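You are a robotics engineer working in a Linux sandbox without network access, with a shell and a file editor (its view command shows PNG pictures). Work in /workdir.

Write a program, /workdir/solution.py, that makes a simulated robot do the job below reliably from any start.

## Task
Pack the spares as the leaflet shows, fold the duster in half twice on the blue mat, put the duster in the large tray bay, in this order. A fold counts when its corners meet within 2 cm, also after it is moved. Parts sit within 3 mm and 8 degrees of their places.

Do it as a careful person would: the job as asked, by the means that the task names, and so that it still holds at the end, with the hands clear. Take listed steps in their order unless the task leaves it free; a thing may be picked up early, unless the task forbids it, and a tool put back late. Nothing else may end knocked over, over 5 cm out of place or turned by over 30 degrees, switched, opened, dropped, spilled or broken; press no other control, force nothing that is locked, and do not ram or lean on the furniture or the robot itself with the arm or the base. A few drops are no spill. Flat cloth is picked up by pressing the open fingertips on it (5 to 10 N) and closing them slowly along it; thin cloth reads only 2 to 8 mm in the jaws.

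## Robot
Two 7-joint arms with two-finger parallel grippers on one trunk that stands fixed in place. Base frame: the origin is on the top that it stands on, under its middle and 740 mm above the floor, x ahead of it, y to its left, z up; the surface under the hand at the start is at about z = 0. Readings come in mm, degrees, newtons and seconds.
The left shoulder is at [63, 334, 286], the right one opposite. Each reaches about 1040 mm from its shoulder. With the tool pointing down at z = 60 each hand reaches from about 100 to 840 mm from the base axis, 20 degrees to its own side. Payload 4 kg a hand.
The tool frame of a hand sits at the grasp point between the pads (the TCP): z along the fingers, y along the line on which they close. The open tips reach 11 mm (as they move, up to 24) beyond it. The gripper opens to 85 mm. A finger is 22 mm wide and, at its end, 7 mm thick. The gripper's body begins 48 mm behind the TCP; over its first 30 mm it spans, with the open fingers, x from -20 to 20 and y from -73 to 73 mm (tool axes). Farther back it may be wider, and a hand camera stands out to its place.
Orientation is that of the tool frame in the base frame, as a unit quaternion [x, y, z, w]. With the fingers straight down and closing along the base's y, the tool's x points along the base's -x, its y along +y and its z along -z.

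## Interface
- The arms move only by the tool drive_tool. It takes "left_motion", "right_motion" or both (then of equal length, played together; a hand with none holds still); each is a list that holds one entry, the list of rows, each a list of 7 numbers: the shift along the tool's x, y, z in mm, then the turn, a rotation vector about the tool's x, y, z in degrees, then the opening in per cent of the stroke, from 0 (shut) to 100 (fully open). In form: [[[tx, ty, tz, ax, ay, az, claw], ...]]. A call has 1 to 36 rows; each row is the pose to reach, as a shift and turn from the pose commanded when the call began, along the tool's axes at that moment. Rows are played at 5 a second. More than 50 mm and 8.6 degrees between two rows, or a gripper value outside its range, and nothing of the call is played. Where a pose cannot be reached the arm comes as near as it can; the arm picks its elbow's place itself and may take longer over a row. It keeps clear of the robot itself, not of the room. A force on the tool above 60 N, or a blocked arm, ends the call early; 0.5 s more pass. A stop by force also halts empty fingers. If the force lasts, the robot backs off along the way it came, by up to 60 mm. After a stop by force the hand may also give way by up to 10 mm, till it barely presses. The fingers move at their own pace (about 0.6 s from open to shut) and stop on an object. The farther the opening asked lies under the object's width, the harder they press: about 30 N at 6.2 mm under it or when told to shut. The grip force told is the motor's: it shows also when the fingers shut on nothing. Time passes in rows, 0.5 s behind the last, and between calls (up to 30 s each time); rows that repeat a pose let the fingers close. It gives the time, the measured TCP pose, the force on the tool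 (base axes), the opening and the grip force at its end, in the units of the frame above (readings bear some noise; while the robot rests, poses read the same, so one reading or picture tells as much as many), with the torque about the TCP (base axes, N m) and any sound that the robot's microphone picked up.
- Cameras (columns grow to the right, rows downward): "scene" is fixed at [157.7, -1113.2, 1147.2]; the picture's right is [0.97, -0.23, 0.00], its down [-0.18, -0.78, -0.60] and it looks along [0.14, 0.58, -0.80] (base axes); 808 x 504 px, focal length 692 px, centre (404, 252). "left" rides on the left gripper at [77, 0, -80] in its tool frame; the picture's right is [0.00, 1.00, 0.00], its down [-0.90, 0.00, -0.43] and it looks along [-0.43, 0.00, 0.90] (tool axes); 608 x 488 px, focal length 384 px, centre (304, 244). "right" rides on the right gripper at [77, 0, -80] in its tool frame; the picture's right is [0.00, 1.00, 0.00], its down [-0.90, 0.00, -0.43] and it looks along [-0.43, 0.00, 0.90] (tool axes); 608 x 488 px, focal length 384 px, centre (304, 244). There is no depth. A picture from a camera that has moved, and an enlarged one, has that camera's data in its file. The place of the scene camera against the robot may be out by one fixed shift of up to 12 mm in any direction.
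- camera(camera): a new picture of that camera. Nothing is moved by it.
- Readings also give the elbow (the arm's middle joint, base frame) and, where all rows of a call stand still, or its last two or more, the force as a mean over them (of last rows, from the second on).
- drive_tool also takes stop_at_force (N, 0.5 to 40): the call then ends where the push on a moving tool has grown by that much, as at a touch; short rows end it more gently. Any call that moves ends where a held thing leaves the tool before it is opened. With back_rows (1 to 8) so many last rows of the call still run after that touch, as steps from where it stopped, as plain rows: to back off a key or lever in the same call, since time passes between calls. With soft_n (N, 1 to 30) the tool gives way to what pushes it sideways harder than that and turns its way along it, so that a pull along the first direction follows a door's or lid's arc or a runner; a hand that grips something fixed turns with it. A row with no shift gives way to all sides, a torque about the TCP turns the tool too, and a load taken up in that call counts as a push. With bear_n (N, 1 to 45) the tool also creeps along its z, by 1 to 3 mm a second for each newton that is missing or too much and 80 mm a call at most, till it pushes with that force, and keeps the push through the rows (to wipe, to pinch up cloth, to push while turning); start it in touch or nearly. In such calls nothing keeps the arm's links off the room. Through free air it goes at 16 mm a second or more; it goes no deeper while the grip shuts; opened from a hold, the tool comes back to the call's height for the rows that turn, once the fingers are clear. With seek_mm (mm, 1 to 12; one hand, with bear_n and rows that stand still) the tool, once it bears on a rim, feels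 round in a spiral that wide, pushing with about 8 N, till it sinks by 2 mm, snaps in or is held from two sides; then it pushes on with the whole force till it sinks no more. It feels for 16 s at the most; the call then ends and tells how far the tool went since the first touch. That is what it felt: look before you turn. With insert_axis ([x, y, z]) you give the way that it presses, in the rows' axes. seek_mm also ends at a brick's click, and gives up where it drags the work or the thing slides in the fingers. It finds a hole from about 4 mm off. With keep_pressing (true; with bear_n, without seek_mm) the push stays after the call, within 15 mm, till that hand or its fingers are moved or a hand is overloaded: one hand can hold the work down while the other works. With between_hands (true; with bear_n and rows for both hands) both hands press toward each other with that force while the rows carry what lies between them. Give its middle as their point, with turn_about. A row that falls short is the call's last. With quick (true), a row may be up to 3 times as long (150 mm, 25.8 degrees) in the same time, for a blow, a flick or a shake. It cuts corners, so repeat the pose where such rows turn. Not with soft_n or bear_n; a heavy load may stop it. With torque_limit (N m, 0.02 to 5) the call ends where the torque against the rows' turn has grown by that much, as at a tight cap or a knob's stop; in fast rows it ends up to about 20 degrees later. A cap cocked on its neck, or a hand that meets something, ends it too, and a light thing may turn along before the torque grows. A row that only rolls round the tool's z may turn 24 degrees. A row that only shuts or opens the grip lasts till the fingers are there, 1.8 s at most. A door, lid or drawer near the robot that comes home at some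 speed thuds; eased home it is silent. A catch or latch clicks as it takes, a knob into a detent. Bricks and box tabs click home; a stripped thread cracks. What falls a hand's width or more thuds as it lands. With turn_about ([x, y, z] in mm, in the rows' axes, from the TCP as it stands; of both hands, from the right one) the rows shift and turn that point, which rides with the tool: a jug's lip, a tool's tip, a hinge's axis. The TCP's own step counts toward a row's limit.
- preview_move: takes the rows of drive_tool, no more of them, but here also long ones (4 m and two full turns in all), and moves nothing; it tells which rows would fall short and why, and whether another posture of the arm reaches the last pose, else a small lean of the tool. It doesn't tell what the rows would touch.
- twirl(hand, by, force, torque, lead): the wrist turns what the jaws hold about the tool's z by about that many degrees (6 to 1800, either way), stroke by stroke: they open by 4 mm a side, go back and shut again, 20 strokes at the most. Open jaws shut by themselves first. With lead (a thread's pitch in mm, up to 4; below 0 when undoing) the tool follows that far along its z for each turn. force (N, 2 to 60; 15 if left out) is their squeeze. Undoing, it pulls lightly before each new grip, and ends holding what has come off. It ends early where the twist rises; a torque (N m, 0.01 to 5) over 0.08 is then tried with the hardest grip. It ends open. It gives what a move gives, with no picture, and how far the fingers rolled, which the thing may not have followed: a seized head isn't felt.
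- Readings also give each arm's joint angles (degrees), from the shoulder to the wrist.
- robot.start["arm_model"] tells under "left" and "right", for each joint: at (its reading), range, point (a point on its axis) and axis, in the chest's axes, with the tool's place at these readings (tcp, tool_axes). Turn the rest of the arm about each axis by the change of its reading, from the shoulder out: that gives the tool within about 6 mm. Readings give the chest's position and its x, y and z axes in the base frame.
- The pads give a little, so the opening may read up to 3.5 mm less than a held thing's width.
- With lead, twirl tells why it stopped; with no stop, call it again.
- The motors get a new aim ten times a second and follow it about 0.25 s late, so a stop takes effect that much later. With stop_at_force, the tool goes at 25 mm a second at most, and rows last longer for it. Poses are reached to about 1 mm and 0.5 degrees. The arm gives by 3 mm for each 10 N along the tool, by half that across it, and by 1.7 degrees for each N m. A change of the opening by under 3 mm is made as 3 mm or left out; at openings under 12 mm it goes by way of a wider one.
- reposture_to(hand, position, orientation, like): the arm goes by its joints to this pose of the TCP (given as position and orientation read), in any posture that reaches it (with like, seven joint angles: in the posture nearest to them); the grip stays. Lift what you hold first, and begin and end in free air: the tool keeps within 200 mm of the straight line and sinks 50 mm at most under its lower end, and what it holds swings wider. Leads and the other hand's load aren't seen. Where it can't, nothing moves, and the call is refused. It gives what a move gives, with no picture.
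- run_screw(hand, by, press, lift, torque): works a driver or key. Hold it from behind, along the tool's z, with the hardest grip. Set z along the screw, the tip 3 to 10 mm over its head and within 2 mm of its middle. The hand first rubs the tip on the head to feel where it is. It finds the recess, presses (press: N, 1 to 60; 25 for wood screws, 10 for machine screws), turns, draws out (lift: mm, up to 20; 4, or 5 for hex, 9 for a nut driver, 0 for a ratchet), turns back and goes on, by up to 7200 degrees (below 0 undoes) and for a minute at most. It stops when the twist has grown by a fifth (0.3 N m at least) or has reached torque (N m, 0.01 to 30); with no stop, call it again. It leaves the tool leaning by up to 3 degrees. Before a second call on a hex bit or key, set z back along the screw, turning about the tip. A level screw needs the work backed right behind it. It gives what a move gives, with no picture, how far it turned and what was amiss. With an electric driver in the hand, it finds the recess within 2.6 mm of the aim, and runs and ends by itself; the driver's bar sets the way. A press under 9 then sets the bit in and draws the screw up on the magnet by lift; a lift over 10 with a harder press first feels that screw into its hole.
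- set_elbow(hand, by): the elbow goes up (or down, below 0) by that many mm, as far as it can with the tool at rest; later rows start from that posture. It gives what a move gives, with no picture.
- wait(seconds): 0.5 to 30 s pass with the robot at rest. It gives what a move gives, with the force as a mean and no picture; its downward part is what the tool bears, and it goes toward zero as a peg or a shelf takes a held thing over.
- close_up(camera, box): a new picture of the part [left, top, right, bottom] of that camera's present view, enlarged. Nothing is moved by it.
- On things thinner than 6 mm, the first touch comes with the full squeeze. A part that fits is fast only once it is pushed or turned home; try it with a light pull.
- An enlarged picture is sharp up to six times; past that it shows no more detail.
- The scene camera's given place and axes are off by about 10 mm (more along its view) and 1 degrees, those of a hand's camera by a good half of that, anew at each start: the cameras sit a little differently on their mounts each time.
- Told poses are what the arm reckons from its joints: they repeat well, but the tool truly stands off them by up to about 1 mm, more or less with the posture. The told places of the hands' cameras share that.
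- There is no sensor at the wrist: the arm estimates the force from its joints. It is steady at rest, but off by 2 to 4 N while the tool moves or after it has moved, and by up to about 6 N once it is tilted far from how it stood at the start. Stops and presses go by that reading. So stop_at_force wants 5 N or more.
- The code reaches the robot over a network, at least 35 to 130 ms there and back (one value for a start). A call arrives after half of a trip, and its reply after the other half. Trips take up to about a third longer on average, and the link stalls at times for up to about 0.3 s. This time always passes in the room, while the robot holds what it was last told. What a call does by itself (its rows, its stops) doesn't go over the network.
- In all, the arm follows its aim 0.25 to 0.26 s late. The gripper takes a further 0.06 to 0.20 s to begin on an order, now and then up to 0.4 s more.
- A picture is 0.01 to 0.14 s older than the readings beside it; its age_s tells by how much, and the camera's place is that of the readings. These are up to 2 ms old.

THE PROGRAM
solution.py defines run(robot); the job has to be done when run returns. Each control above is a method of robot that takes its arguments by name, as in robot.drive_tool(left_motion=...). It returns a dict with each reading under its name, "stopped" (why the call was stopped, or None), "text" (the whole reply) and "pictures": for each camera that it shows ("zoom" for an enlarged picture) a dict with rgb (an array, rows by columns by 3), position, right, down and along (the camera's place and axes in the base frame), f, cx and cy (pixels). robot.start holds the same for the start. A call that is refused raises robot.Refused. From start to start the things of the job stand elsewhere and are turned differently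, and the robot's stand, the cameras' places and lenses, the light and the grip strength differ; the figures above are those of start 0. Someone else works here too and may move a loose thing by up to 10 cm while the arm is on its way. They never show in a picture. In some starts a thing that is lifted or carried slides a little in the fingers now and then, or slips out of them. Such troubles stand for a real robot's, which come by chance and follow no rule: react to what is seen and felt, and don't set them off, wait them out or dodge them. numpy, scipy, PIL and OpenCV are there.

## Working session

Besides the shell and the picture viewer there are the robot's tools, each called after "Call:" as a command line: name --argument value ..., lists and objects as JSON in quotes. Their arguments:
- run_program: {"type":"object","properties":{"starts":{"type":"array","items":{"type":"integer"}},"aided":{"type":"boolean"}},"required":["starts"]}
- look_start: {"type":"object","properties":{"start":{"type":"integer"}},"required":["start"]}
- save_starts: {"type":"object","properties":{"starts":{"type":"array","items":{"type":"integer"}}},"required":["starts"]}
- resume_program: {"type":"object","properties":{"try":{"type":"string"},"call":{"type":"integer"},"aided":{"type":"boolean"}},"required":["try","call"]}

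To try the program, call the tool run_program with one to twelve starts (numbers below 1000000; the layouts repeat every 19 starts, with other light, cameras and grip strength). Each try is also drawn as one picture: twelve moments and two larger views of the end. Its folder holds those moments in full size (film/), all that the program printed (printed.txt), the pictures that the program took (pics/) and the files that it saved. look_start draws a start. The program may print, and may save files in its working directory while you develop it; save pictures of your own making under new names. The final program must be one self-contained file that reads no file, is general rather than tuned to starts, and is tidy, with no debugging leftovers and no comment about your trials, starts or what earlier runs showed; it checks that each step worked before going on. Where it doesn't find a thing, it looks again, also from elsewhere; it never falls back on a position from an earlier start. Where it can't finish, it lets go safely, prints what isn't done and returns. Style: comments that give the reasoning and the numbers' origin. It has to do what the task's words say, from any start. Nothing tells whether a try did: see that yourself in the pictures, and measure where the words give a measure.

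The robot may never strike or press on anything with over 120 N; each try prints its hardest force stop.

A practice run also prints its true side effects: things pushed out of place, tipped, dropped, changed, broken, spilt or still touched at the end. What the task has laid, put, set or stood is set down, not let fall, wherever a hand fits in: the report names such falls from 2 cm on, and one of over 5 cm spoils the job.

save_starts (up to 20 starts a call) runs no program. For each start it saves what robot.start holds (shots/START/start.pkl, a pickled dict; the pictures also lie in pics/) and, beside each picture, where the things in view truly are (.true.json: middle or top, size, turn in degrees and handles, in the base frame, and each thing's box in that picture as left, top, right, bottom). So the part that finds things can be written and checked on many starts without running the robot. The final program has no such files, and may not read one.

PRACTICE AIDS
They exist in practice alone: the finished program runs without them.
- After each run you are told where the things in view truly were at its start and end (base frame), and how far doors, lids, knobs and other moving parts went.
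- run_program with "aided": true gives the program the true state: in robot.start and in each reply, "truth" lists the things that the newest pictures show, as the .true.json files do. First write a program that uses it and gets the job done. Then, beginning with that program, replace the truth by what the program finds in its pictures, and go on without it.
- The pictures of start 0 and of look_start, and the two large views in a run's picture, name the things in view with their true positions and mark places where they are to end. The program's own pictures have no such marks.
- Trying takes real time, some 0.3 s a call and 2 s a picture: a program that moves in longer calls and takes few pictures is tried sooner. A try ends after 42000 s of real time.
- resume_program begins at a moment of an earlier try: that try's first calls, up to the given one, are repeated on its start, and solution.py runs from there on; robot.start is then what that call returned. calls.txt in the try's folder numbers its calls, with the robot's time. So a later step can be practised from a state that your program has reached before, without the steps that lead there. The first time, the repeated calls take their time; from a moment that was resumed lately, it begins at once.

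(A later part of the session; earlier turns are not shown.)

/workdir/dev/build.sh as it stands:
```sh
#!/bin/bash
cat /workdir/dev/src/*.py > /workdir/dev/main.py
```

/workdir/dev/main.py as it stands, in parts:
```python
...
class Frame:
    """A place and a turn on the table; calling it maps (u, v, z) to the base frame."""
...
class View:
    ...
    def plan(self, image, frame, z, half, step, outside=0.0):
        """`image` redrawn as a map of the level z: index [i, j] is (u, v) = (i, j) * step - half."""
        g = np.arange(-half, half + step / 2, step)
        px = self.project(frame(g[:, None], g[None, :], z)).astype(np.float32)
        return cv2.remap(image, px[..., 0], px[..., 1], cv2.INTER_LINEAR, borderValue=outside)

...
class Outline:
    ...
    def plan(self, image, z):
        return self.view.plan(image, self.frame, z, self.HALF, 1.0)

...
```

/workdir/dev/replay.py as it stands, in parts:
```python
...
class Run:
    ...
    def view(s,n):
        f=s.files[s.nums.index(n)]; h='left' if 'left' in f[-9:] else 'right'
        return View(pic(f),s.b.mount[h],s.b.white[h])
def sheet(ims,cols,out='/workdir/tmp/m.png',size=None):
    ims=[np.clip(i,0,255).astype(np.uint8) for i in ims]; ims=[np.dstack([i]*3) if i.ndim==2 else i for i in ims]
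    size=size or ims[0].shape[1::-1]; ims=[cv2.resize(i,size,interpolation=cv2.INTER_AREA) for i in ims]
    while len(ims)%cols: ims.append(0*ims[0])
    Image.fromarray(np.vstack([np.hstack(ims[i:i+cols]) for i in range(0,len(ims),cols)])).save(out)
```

```bash
cd /workdir; grep -n "^def " dev/ex2.py | head -80; python3 - <<'E'
import re
s=open('/workdir/dev/ex2.py').read()
for n in ('tip_of','fetch6','drag_press','after3','order4','probe','scan','snaps2'):
    m=re.search(r'^def %s\(.*?(?=^def |\Z)'%n,s,re.S|re.M)
    print(m.group(0) if m else n+' none')
E
cat dev/t.sh
```

```text
2:def probe(F,hand,yaw,spots,floor,deep=-1.5):
12:def scan(b,F,hand,yaw,corner,du,dv,floor):
19:def carry_edge(F,outline,quad,depth,share=0.6,end=70):
32:def order4(b):
34:def carry(F,outline,quad,aside=48,depth=66,z=38,pin=False,lean=0):
48:def jog(F,q,over=18,pin=50,pats=True):
55:def bulldoze(F,o,q,far,gap=75.,hand='left'):
62:def gather(F,hand,outer,inward,wide,floor_in,floor_out,force=10):
75:def ungather(F,inward,wide,force=6):
79:def unarch(F,o,q,back=18,at=11,gap=34.,first=12):
85:def slide(F,o,q,far,gap=80.,hand='left',inside=7,force=6):
92:def gather2(F,hand,outer,inward,wide,floor,hang,force=10):
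102:def lay(F,end,yaw,way):
106:def crease(F,q):
110:def carry2(F,outline,quad,aside=44,depth=56,lean=40,back=0,pin=True):
130:def around(b,p,text,half=42,yaws=(300,235)):
136:def tip_of(o,q,k=1):
139:def carry3(F,o,q,depth=56,lean=0,z=36):
156:def close(b,p,text,s=30):
161:def tips(b,text,r=None):
165:def profile(b,p,text,yaw,half=38):
169:def fetch(F,o,q,depth,lean=0,z=12,tip_at=(70,-125),flip=0):
181:def unpinch(F,end,way,yaw,depth,force=5):
186:def dress_tip(F,end,way,yaw,ds):
189:def tipview(F,p,text,half=50):
193:def fetch2(F,o,q,depth,prebend,l0=55,lean=40,z=16,tip_at=(70,-125),back=25):
212:def flop(F,end,way,yaw,depth):
221:def fetch3(F,o,q,depth,lean=25,z=9,tip_at=(70,-125),over=6):
238:def slant(F,end,way,yaw,d0,d1):
242:def after(F,end,way,yaw,depth):
247:def jawview(b,text,half=34):
250:def fetch4(F,o,q,depth,back=45,watch=True,tip_at=(78,-133)):
272:def after2(F,end,way,yaw,depth):
277:def fetch5(F,o,q,depth,l0=20,back=20,tip_at=(84,-139),lend=0):
294:def fetch6(F,o,q,depth,lean=12,tip_at=(86,-141)):
307:def drag_press(F,at,way,yaw,gap=58.,back=36,high=26):
314:def after3(F,end,way,yaw,depth):
def tip_of(o,q,k=1):
    inward=unit(unit(q[0]-q[1])+unit(q[2]-q[1])); f=Frame(q[1],bearing(inward)); x,y=f.local(o.points).T
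    return f(x.min(),0,CLOTH_TOP),inward

def fetch6(F,o,q,depth,lean=12,tip_at=(86,-141)):
    arms,tray=F.arms,F.bench.tray
    tip,inward=tip_of(o,q)
    if not (depth:=F.shove('right',tip,inward,bearing(inward)-90,4,depth)): return
    held=arms.aim['right'].but(lean=0*UP)
    arms.go(15.,right=[held.shifted(d*inward+h*UP) for d,h in((30,90),(60,175))])
    way=unit(tray.u-tray.v); end=tray(*tip_at)-(depth-4)*way; yaw=tray.yaw+45; REF[0]=Frame(end,bearing(way)); L=191-depth
    T=lambda d,h,l,gap=0.:Pose.of_tips(at_height(end-d*way,h),yaw,l*way,gap)
    arms.go(20.,right=T(L+10,215,0))
    arms.go(12.,right=[T(L,L+16,0),T(L-30,L-20,0),T(50,65,0),T(-4,28,lean),T(0,12,lean/2)])
    tips(F.bench,f'held {arms.width("right")}')
    F.unshove('right',-way,depth-12)
    return end,way,yaw,depth

def drag_press(F,at,way,yaw,gap=58.,back=36,high=26):
    a=F.arms; pin=at-(gap+10)*way
    def pose(t,z=0):
        l=np.arcsin(high*(1-t)/(gap+7)); d=np.cos(l)*way+np.sin(l)*UP
        return Pose.of_tips(at_height(pin-(back*t+(gap+10)*(np.cos(l)-1))*way,TRAY_FLOOR+3.4+z)+(gap/2+7)*d,yaw,np.degrees(l)*way,gap)
    a.go(right=pose(0,60)); a.go(8.,right=[pose(0,z) for z in(8,2,-2)])
    a.play({'right':[pose(t,-2-1.5*t) for t in np.linspace(0,1,12)]+[pose(1,-3.5),pose(1,8),pose(1,45)]})

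def after3(F,end,way,yaw,depth):
    o=tipview(F,end+10*way,'open'); t=(o.points@way).max()-end@way
    drag_press(F,end+(t-9)*way,way,yaw)
    o=tipview(F,end-10*way,'pressed'); p=o.points[(o.points@way).argmax()]
    F.pat('right',yaw,[p-d*way for d in(20,34,48,7)],4,TRAY_FLOOR); tipview(F,end-10*way,'patted')

def order4(b):
    C=truth(b); ORDER[0]=list(np.argsort(-C[:,2]))

def probe(F,hand,yaw,spots,floor,deep=-1.5):
    a=F.arms; out=[]
    rows=[F.pressing(hand,s,yaw,0,16,7,deep,deep,floor=floor) for s in spots]
    a.go(**{hand:rows[0][0].shifted(50*UP)}); a.go(**{hand:rows[0][0]})
    last=rows[0][0]
    for r in rows:
        a.play({hand:[last]+r}); last=r[0]
        m=a.measured(hand); out.append((m.place[2]+m.turn.apply(24*UP)[2]-floor,a.force(hand)[2]))
    a.play({hand:[last]}); a.lift(110,hand)
    return np.array(out)

def scan(b,F,hand,yaw,corner,du,dv,floor):
    """finger's inner corner at d along the diagonal"""
    ds=np.array([-8,0,4,8,12,16,20,26,34]); w=heading(yaw)
    half=lambda d:11 if abs(d@w)>.7 else 7
    o=probe(F,hand,yaw,[corner+(d-half(du))*du+(d-half(dv))*dv for d in ds],floor)
    C=truth(b); C=b.mat(C[:,0],C[:,1])-corner
    print('inside',np.c_[C@du,C@dv].round().astype(int).tolist(),'\n z',' '.join(f'{d}:{z:.1f}/{f:.0f}' for d,(z,f) in zip(ds,o)))

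snaps2 none
#!/bin/bash
# t.sh glob [regex]: cloth log lines
for r in /workdir/runs/$1; do echo "== ${r##*/}"; grep -E "${2:-truth|measure|held|askew|no pat|raised|shove|shut|hung|open|turned|!!}" $r/log.txt | grep -v '!! [a-z]* F \[[^]]*\]\( right F [^]]*\]\)\?$' | sed -E "s/  */ /g; s/\[ /[/g; s/ \]/]/g; s/([0-9][0-9])\.[0-9]* /\1 /g; s/\.[0-9]*\]/]/g" | cut -c1-${3:-150}; done
```

```bash
cd /workdir; for s in 14 4 6 2; do echo == $s; grep -E "truth|pair|pinched|held|taut|drag|tail|left the|cannot|!! short" runs/047_start$s/log.txt | sed -E "s/  */ /g; s/\[ /[/g; s/ \]/]/g" | cut -c1-130 | head -24; done; tail -3 runs/047_start0/calls.txt | cut -c1-200; nproc
```

```text
== 14
[31] truth [[-40, -64, 16], [37, -20, 5], [52, -5, 18], [-15, 100, 4]] 0.24
[33] drag left [2.3 60.8] 58.11
[38] pinched ('l', 30, 3.5)
[43] truth [[-85, 52, 4], [69, 76, 8], [-15, 106, 4], [-189, 139, 10]] 0.36
[43] tail [52.2 79.6] 150.58 10
[49] pinched ('r', 30, 2.6)
[51] taut 251.66 stop 2.4
[53] held 1.9 2.6
[58] truth [[-59, 56, 5], [137, 205, 6], [-20, 34, 4], [-148, 125, 22]] 0.44
[59] pair 2.62 0.85 0.19 0 0 [-12.7 55.] [123.6 209.9] 187 178 0
[67] pinched ('l', 30, 4.5) ('r', 24, 2.9)
[68] !! stopped in row 13 (left hand): the held thing left the tool; the commanded pose is now the measured one
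[70] held 0 2.9
[75] truth [[71, 23, 4], [99, 180, 41], [36, -16, 15], [146, 30, 4]] 0.35
[77] truth [[71, 23, 4], [99, 180, 41], [36, -16, 15], [146, 30, 4]] 0.35
[78] pair 1.12 0.6 0.14 0 0 [45. 3.6] [92.5 197.] 208 194 0
[86] pinched ('l', 30, 4.8) ('r', 33, 3.5)
[88] taut 202.52 stop 1.91
[90] held 1.9 1.6
[95] truth [[104, -5, 5], [135, 206, 17], [-83, 213, 9], [-65, -53, 9]] 0.72
[96] pair 2.32 0.86 0.87 0 30 [-77. 194.9] [-61.1 1.4] 51 47 10
[104] pinched ('l', 28, 2.6) ('r', 30, 2.6)
[107] held 1.9 1.9
[112] truth [[160, 194, 16], [-96, 164, 4], [-100, -52, 25], [152, -73, 16]] 0.92
== 4
[31] truth [[-43, -62, 16], [34, -18, 5], [49, -3, 18], [-18, 103, 4]] 0.24
[33] drag left [2.9 59.7] 56.03
[38] pinched ('l', 29, 1.9)
[43] truth [[-81, 74, 4], [45, 84, 6], [-25, 103, 4], [-165, 162, 4]] 0.28
[43] tail [21.2 86.6] 146.02 9
[49] pinched ('r', 29, 2.3)
[51] taut 246.55 stop 2.97
[53] held 1.9 2.3
[58] truth [[-38, 66, 5], [134, 190, 18], [-32, 33, 19], [-143, 152, 45]] 0.45
[59] pair 2.57 0.71 0.45 0 0 [-18.8 49.4] [135.2 183.5] 180 177 0
[67] pinched ('l', 29, 6.5) ('r', 29, 6.8)
[68] !! stopped in row 3 (left hand): the held thing left the tool; the commanded pose is now the measured one
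[70] held 0 2.3
[75] truth [[139, 24, 4], [138, 208, 9], [134, -13, 46], [97, -15, 11]] 0.33
[77] truth [[139, 24, 4], [138, 208, 9], [134, -13, 46], [97, -15, 11]] 0.33
[78] pair 1.43 0.56 0.53 0 0 [149.7 193.1] [157.8 -37.9] 58 43 23.5
[84] pinched ('l', 28, 4.2) ('r', 30, 5.3)
[86] taut 265.21 stop 6.08
[88] held 2.3 1.9
[93] truth [[76, 150, 4], [-124, 197, 2], [37, 12, 4], [140, 117, 4]] 0.49
[95] truth [[76, 150, 4], [-124, 197, 2], [37, 12, 4], [140, 117, 4]] 0.49
[97] drag left [42.1 53.9] 130.75
[102] pinched ('l', 28, 5.3)
[107] truth [[81, 90, 4], [-57, 103, 4], [-126, 170, 21], [-13, 40, 20]] 0.3
== 6
[31] truth [[-39, -62, 16], [39, -18, 5], [53, -3, 18], [-15, 103, 4]] 0.24
[33] drag left [3.3 60.9] 57
[38] pinched ('l', 29, 8.2)
[40] !! short ('l', [-19.0, 25.0, -32.0])
[43] truth [[-59, 89, 26], [41, 76, 4], [-31, 108, 4], [-159, 128, 19]] 0.28
[43] tail [24.6 83.] 145.02 10
[49] pinched ('r', 29, 4.8)
[51] taut 259.9 stop 3.11
[53] held 3.7 2.4
[58] truth [[-49, 62, 6], [145, 209, 15], [-22, 26, 4], [-116, 120, 8]] 0.46
[59] pair 2.69 0.82 0.29 0 0 [-15.6 45.6] [137.6 194.6] 185 178 0
[66] !! stopped in row 8 (left hand): the held thing left the tool; the commanded pose is now the measured one
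[66] pinched ('l', 28, 20.7) ('r', 28, 18.4)
[69] held 0 2
[74] truth [[60, -43, 6], [149, 201, 19], [19, -28, 11], [126, -28, 6]] 0.37
[76] truth [[60, -43, 6], [149, 201, 19], [19, -28, 11], [126, -28, 6]] 0.37
[77] pair 2.36 0.85 0.76 0 30 [34.4 -14.3] [122.9 168.] 195 195 0
[85] pinched ('l', 28, 2.0) ('r', 29, 4.4)
[88] held 2 2
[93] truth [[179, -56, 4], [157, 218, 14], [-110, 202, 9], [-84, -56, 13]] 0.96
[94] cannot 2.46 [-47. -60.4] [161.4 -51.3]
[95] cannot 2.31 [-65.4 -56.9] [161.4 -51.3]
[96] pair 2.26 0.75 0.84 0 0 [155.1 201.6] [168.2 -31.] 42 45 16.5
[104] pinched ('l', 27, 4.1) ('r', 30, 2.4)
== 2
[31] truth [[-43, -61, 16], [36, -16, 5], [49, -2, 18], [-18, 104, 4]] 0.24
[33] drag left [2.3 60.4] 59.23
[38] pinched ('l', 29, 4.0)
[40] !! short ('l', [-21.0, 27.0, -35.0])
[43] truth [[-71, 75, 4], [51, 91, 6], [-36, 119, 6], [-157, 148, 6]] 0.27
[43] tail [33.2 92.5] 150.5 3
[49] pinched ('r', 29, 4.0)
[51] taut 243.96 stop 3.39
[53] held 2.2 2.5
[58] truth [[-53, 58, 9], [155, 192, 9], [-24, 32, 4], [-150, 124, 6]] 0.43
[59] pair 2.6 0.84 0.13 0 0 [-13.2 50.] [145.9 199.4] 183 152 0
[66] pinched ('l', 28, 0.0) ('r', 27, 2.5)
[71] truth [[-49, 55, 18], [156, 198, 6], [-27, 32, 4], [-150, 123, 5]] 0.43
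[72] pair 1.4 0.69 0.39 0 30 [-16.6 49.7] [130.2 189.1] 180 177 0
[79] pinched ('l', 29, 0.0) ('r', 28, 7.6)
[84] truth [[-39, 44, 6], [158, 219, 11], [-24, 29, 4], [-151, 124, 5]] 0.43
[86] drag left [-24. 70.4] 137.59
[91] pinched ('l', 29, 4.3)
[93] !! short ('l', [-20.0, 31.0, -32.0])
[96] truth [[-155, 178, 15], [41, 48, 6], [89, -2, 4], [13, 135, 4]] 0.41
[96] tail [88.4 10.2] 56.15 16.5
[102] !! stopped in row 4 (right hand): the held thing left the tool; the commanded pose is now the measured one
[102] pinched ('r', 28, 33.1)
[105] held 2.5 0
115 265.3 s drive_tool
116 269.1 s drive_tool
117 269.2 s camera
2
```

```bash
cd /workdir; cat dev/ex.py | head -70; cat dev/tiles.py dev/shots.py; sed -n '156,168p;189,192p' dev/ex2.py
```

```text
"""dev: experiment helpers"""
import sys,os,re; sys.path.insert(0,'/workdir/dev')
import dv, cl, main, numpy as np, cv2
from main import *
from PIL import Image
def variant(vs,first):
    return vs[(int(re.search(r'runs/(\d+)_',os.getcwd()).group(1))-first)%len(vs)]
SHOTS=[]
def keep(im,text='',size=(320,240)):
    im=cv2.resize(np.clip(im,0,255).astype(np.uint8),size,interpolation=cv2.INTER_AREA)
    cv2.putText(im,text,(2,12),0,.45,(255,255,255),1,cv2.LINE_AA); SHOTS.append(im)
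    Image.fromarray(np.hstack(SHOTS)).save('shots.png')
def zoom(b,hand,target,half,text=''):
    pic=b.robot.camera(camera=hand)['pictures'][hand] if not hasattr(b,'_v') else None
    v=View(pic,b.mount[hand]); x,y=v.project(target); s=half*v.f/np.linalg.norm(target-v.place)
    box=[int(max(x-s*4/3,0)),int(max(y-s,0)),int(min(x+s*4/3,607)),int(min(y+s,487))]
    r=b.robot.close_up(camera=hand,box=box); keep(r['pictures']['zoom']['rgb'],text); return r
def truth(b,r=None):
    r=r or b.robot.camera(camera='scene')
    t=next((t for t in r.get('truth',[]) if t['name']=='duster'),None)
    if not t or 'own_corners' not in t: return None
    C=np.array(t['own_corners']); return np.c_[b.mat.local(C),C[:,2]]
def show(C): return 'none' if C is None else ' '.join(','.join(str(int(round(x))) for x in c) for c in C)+f' |{cl.spread_of(C):.0f}'
def setup(robot,run,call):
    b=dv.restore(robot,run,call); a=b.arms
    for h in HANDS: a.aim[h]=a.measured(h,135).but(gap=a.width(h) if a.width(h)>12 else 0)
    return b,Folder(b),a,b.mat
def hem_at(o,p,inward):
    f=Frame(p,bearing(inward)); x,y=f.local(o.points).T
    m=(abs(y)<11)&(abs(x)<45); return f(np.median(x[m]),0,CLOTH_TOP)
def shove2(b,hem,inward,yaw,G,roll,force,out=8,hand='right',step=4):
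    a=b.arms; w=G+out; yaw=135+wrap(yaw-135)
    g=Pose.of_tips(hem+(G-w/2)*inward,yaw,roll*inward,w)
    way=heading(yaw)*np.sign(heading(yaw)@(SHOULDER[hand]-hem))
    for _ in range(3): g=Pose.of_tips(hem+(G-w/2)*inward,yaw,Pose(g.place,yaw,roll*inward).eased(hand,way).lean,w)
    a.go(**{hand:g.shifted(60*UP)}); a.go(15.,**{hand:g.shifted(12*UP)}); a.touch(hand,21)
    gaps=[w,w,w,*np.arange(w-step,12.5,-step),0,0,0]
    a.play({hand:[a.aim[hand].shifted(inward*(w-max(x,8))/2).but(gap=x) for x in gaps]},bear_n=force)
    return g,w
def unshove(b,g,w,inward,hand='right'):
    a=b.arms; p=a.aim[hand]
    a.play({hand:[p.shifted(-inward*(x-4)/2+1*UP).but(gap=x) for x in (14,22,30,w)]}); a.lift(70,hand,step=15)
def top(F,p,text,h=330,hand='left'):
    F.bench.park('left' if hand=='right' else 'right')
    o=F.view_of(hand,p,h); keep(o.view.plan(o.view.rgb,Frame(p,F.mat.yaw+90),8,160,1)[40:280],text); return o
SV=[]
def side(b,p,text,k=1):
    if not SV: SV.append(View(b.robot.camera(camera='scene')['pictures']['scene']))
    x,y=SV[0].project(p)
    r=b.robot.close_up(camera='scene',box=[int(x-80*k),int(y-60*k),int(x+80*k),int(y+60*k)]); keep(r['pictures']['zoom']['rgb'],text); print(text,show(truth(b,r)),b.arms.width('right'))
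def shove3(b,hem,inward,yaw,G,h,force,end=0,look=None,out=8,r0=None,hand='right'):
    """roll grows so that both tips stay down on a step of h mm"""
    a=b.arms; w=G+out; yaw=135+wrap(yaw-135)
    way=heading(yaw)*np.sign(heading(yaw)@(SHOULDER[hand]-hem))
    def pose(x):
        roll=r0 if r0 is not None else np.degrees(h/(max(x,14)+7)); tips=at_height(hem,MAT_TOP+h/2)+(G-max(x,8)/2)*inward
        g=Pose.of_tips(tips,yaw,roll*inward,x)
        for _ in range(3): g=Pose.of_tips(tips,yaw,Pose(g.place,yaw,roll*inward).eased(hand,way).lean,x)
        return g
    g=pose(w)
    a.go(**{hand:g.shifted(60*UP)}); a.go(15.,**{hand:g.shifted(12*UP)}); a.touch(hand,21)
    gaps=[w,w,w,*np.arange(w-4,max(12.5,end),-4),end,end,end]
    parts=[gaps] if look is None else [[x for x in gaps if lo<=x<hi] for hi,lo in((99,36),(36,22),(22,13),(13,0))]
    for part in parts:
        dz=a.aim[hand].place[2]-pose(a.aim[hand].gap).place[2]
        a.play({hand:[pose(x).shifted(dz*UP) for x in part]},bear_n=force)
        if look: look(part[-1])
    return g,w
def pat(F,*ps,n=10,yaw=225,hand='right'):
    a=F.arms
import sys,glob
from PIL import Image
# tiles.py scale cols glob.. : one row (or more) per run
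sc,cols=float(sys.argv[1]),int(sys.argv[2]); rows=[]
for pat in sys.argv[3:]:
    pat,_,sl=pat.partition('@')
    for f in sorted(glob.glob(f'/workdir/runs/{pat}/tiles.png')):
        im=Image.open(f); ts=[im.crop((i,0,i+210,230)) for i in range(0,im.size[0],210)]
        if sl: ts=eval(f'ts[{sl}]')
        rows+=[ts[i:i+cols] for i in range(0,len(ts),cols)]
W=max(map(len,rows)); M=Image.new('RGB',(210*W,230*len(rows)))
for r,ts in enumerate(rows):
    for c,t in enumerate(ts): M.paste(t,(210*c,230*r))
M.resize((int(M.size[0]*sc),int(M.size[1]*sc)),Image.LANCZOS).save('/workdir/tmp/m.png')
import sys,glob
from PIL import Image
sc,cols=float(sys.argv[1]),int(sys.argv[2]); rows=[]
for pat in sys.argv[3:]:
    pat,_,sl=pat.partition('@')
    for f in sorted(glob.glob(f'/workdir/runs/{pat}/shots.png')):
        im=Image.open(f); ts=[im.crop((i,0,i+320,240)) for i in range(0,im.size[0],320)]
        if sl: ts=eval(f'ts[{sl}]')
        rows+=[ts[i:i+cols] for i in range(0,len(ts),cols)]
W=max(map(len,rows)); M=Image.new('RGB',(320*W,240*len(rows)))
for r,ts in enumerate(rows):
    for c,t in enumerate(ts): M.paste(t,(320*c,240*r))
M.resize((int(M.size[0]*sc),int(M.size[1]*sc)),Image.LANCZOS).save('/workdir/tmp/m.png')
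def close(b,p,text,s=30):
    if not SV: SV.append(View(b.robot.camera(camera='scene')['pictures']['scene']))
    x,y=SV[0].project(p); r=b.robot.close_up(camera='scene',box=[int(x-s*4/3),int(y-s),int(x+s*4/3),int(y+s)]); keep(r['pictures']['zoom']['rgb'],f'{dv.start_no()} '+text)
    tips(b,text,r)
REF=[None]
def tips(b,text,r=None):
    C=truth(b,r)
    if C is None: return
    C=C[ORDER[0]]; P_=REF[0].local(b.mat(C[:,0],C[:,1])); dv.log('  tips',text,' '.join(f'{x:.0f},{y:.0f},{z:.0f}' for (x,y),z in zip(P_,C[:,2])),f'|{cl.spread_of(C):.0f}')
def profile(b,p,text,yaw,half=38):
    pose=Pose.looking(p,300,yaw,58); b.arms.go(right=pose.but(place=at_height(pose.place,170))); b.arms.go(right=pose)
    v=b.look('right'); x,y=v.project(p); s=half*v.f/300
    r=b.robot.close_up(camera='right',box=[int(x-s*4/3),int(y-s),int(x+s*4/3),int(y+s)]); keep(r['pictures']['zoom']['rgb'],text); tips(b,text,r); b.arms.lift(170,'right')
def tipview(F,p,text,half=50):
    b=F.bench; v=b.look('right',Pose.looking(p,230,b.tray.yaw+180,15)); x,y=v.project(p); s=half*v.f/230
    r=b.robot.close_up(camera='right',box=[int(x-s*4/3),int(y-s),int(x+s*4/3),int(y+s)]); keep(r['pictures']['zoom']['rgb'],f'{dv.start_no()} '+text); tips(b,text,r)
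    return Outline(v,TRAY_FLOOR+6)
```

```bash
cd /workdir; cat dev/replay.py | head -40; ls runs/047_start6/pics | head -40; ls runs | grep -E "^04[4-7]"
```

```text
import sys,glob,json,os,re,pickle; sys.path.insert(0,'/workdir/dev')
import numpy as np, cv2, main
from main import *
from PIL import Image
np.set_printoptions(precision=1,suppress=True,linewidth=170)
def pic(f):
    d=json.load(open(f[:-4]+'.json')); d=d.get('camera',d) if isinstance(d.get('camera'),dict) else d
    d['rgb']=np.array(Image.open(f).convert('RGB')); return d
class Run:
    def __init__(s,name):
        s.dir='/workdir/runs/'+name; s.files=sorted(glob.glob(s.dir+'/pics/*.png'),key=lambda f:int(os.path.basename(f).split('_')[0]))
        s.files=[f for f in s.files if '/000_' not in f]
        b=s.b=Bench.__new__(Bench); b.mount={h:np.zeros(6) for h in HANDS}; b.white={h:np.ones(3) for h in HANDS}
        if os.path.exists(s.dir+'/bench.pkl'):
            d=pickle.load(open(s.dir+'/bench.pkl','rb')); b.mount,b.white=d['mount'],d['white']; b.tray=Frame(*d['tray']); b.mat=d.get('mat') and Frame(*d['mat'])
        else:
            it=iter(s.files); b.look=lambda hand,pose=None: View(pic(next(it)),b.mount[hand],b.white[hand]); b.park=lambda h:None
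            b.get_bearings()
        s.nums=[int(l.split()[0]) for l in open(s.dir+'/calls.txt') if 'camera' in l or 'close_up' in l][-len(s.files):]
    def view(s,n):
        f=s.files[s.nums.index(n)]; h='left' if 'left' in f[-9:] else 'right'
        return View(pic(f),s.b.mount[h],s.b.white[h])
def sheet(ims,cols,out='/workdir/tmp/m.png',size=None):
    ims=[np.clip(i,0,255).astype(np.uint8) for i in ims]; ims=[np.dstack([i]*3) if i.ndim==2 else i for i in ims]
    size=size or ims[0].shape[1::-1]; ims=[cv2.resize(i,size,interpolation=cv2.INTER_AREA) for i in ims]
    while len(ims)%cols: ims.append(0*ims[0])
    Image.fromarray(np.vstack([np.hstack(ims[i:i+cols]) for i in range(0,len(ims),cols)])).save(out)
000_left.json
000_left.png
000_right.json
000_right.png
000_scene.json
000_scene.png
005_right.json
005_right.png
008_right.json
008_right.png
010_right.json
010_right.png
012_right.json
012_right.png
015_right.json
015_right.png
018_right.json
018_right.png
022_left.json
022_left.png
024_left.json
024_left.png
026_left.json
026_left.png
029_left.json
029_left.png
031_left.json
031_left.png
034_left.json
034_left.png
039_left.json
039_left.png
055_right.json
055_right.png
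075_left.json
075_left.png
095_left.json
095_left.png
098_left.json
098_left.png
044_start13
045_start0
045_start13
045_start14
045_start6
046_start0
047_start0
047_start13
047_start14
047_start2
047_start4
047_start6
```

```bash
cd /workdir; bash dev/build.sh; cat > tmp/tri.py <<'E'
import sys; sys.path.insert(0,'/workdir/dev')
from replay import *
ims=[]
for s in (0,2,4,6,13,14):
    r=Run(f'047_start{s}'); n=min(r.nums,key=lambda k:abs(k-58)); v=r.view(n); m=r.b.mat
    f=Frame(m(-20,100),m.yaw+90)
    ims.append(v.plan(v.rgb,f,5,190,1.0))
sheet(ims,3)
E
python3 tmp/tri.py
```

```text
(no output)
```

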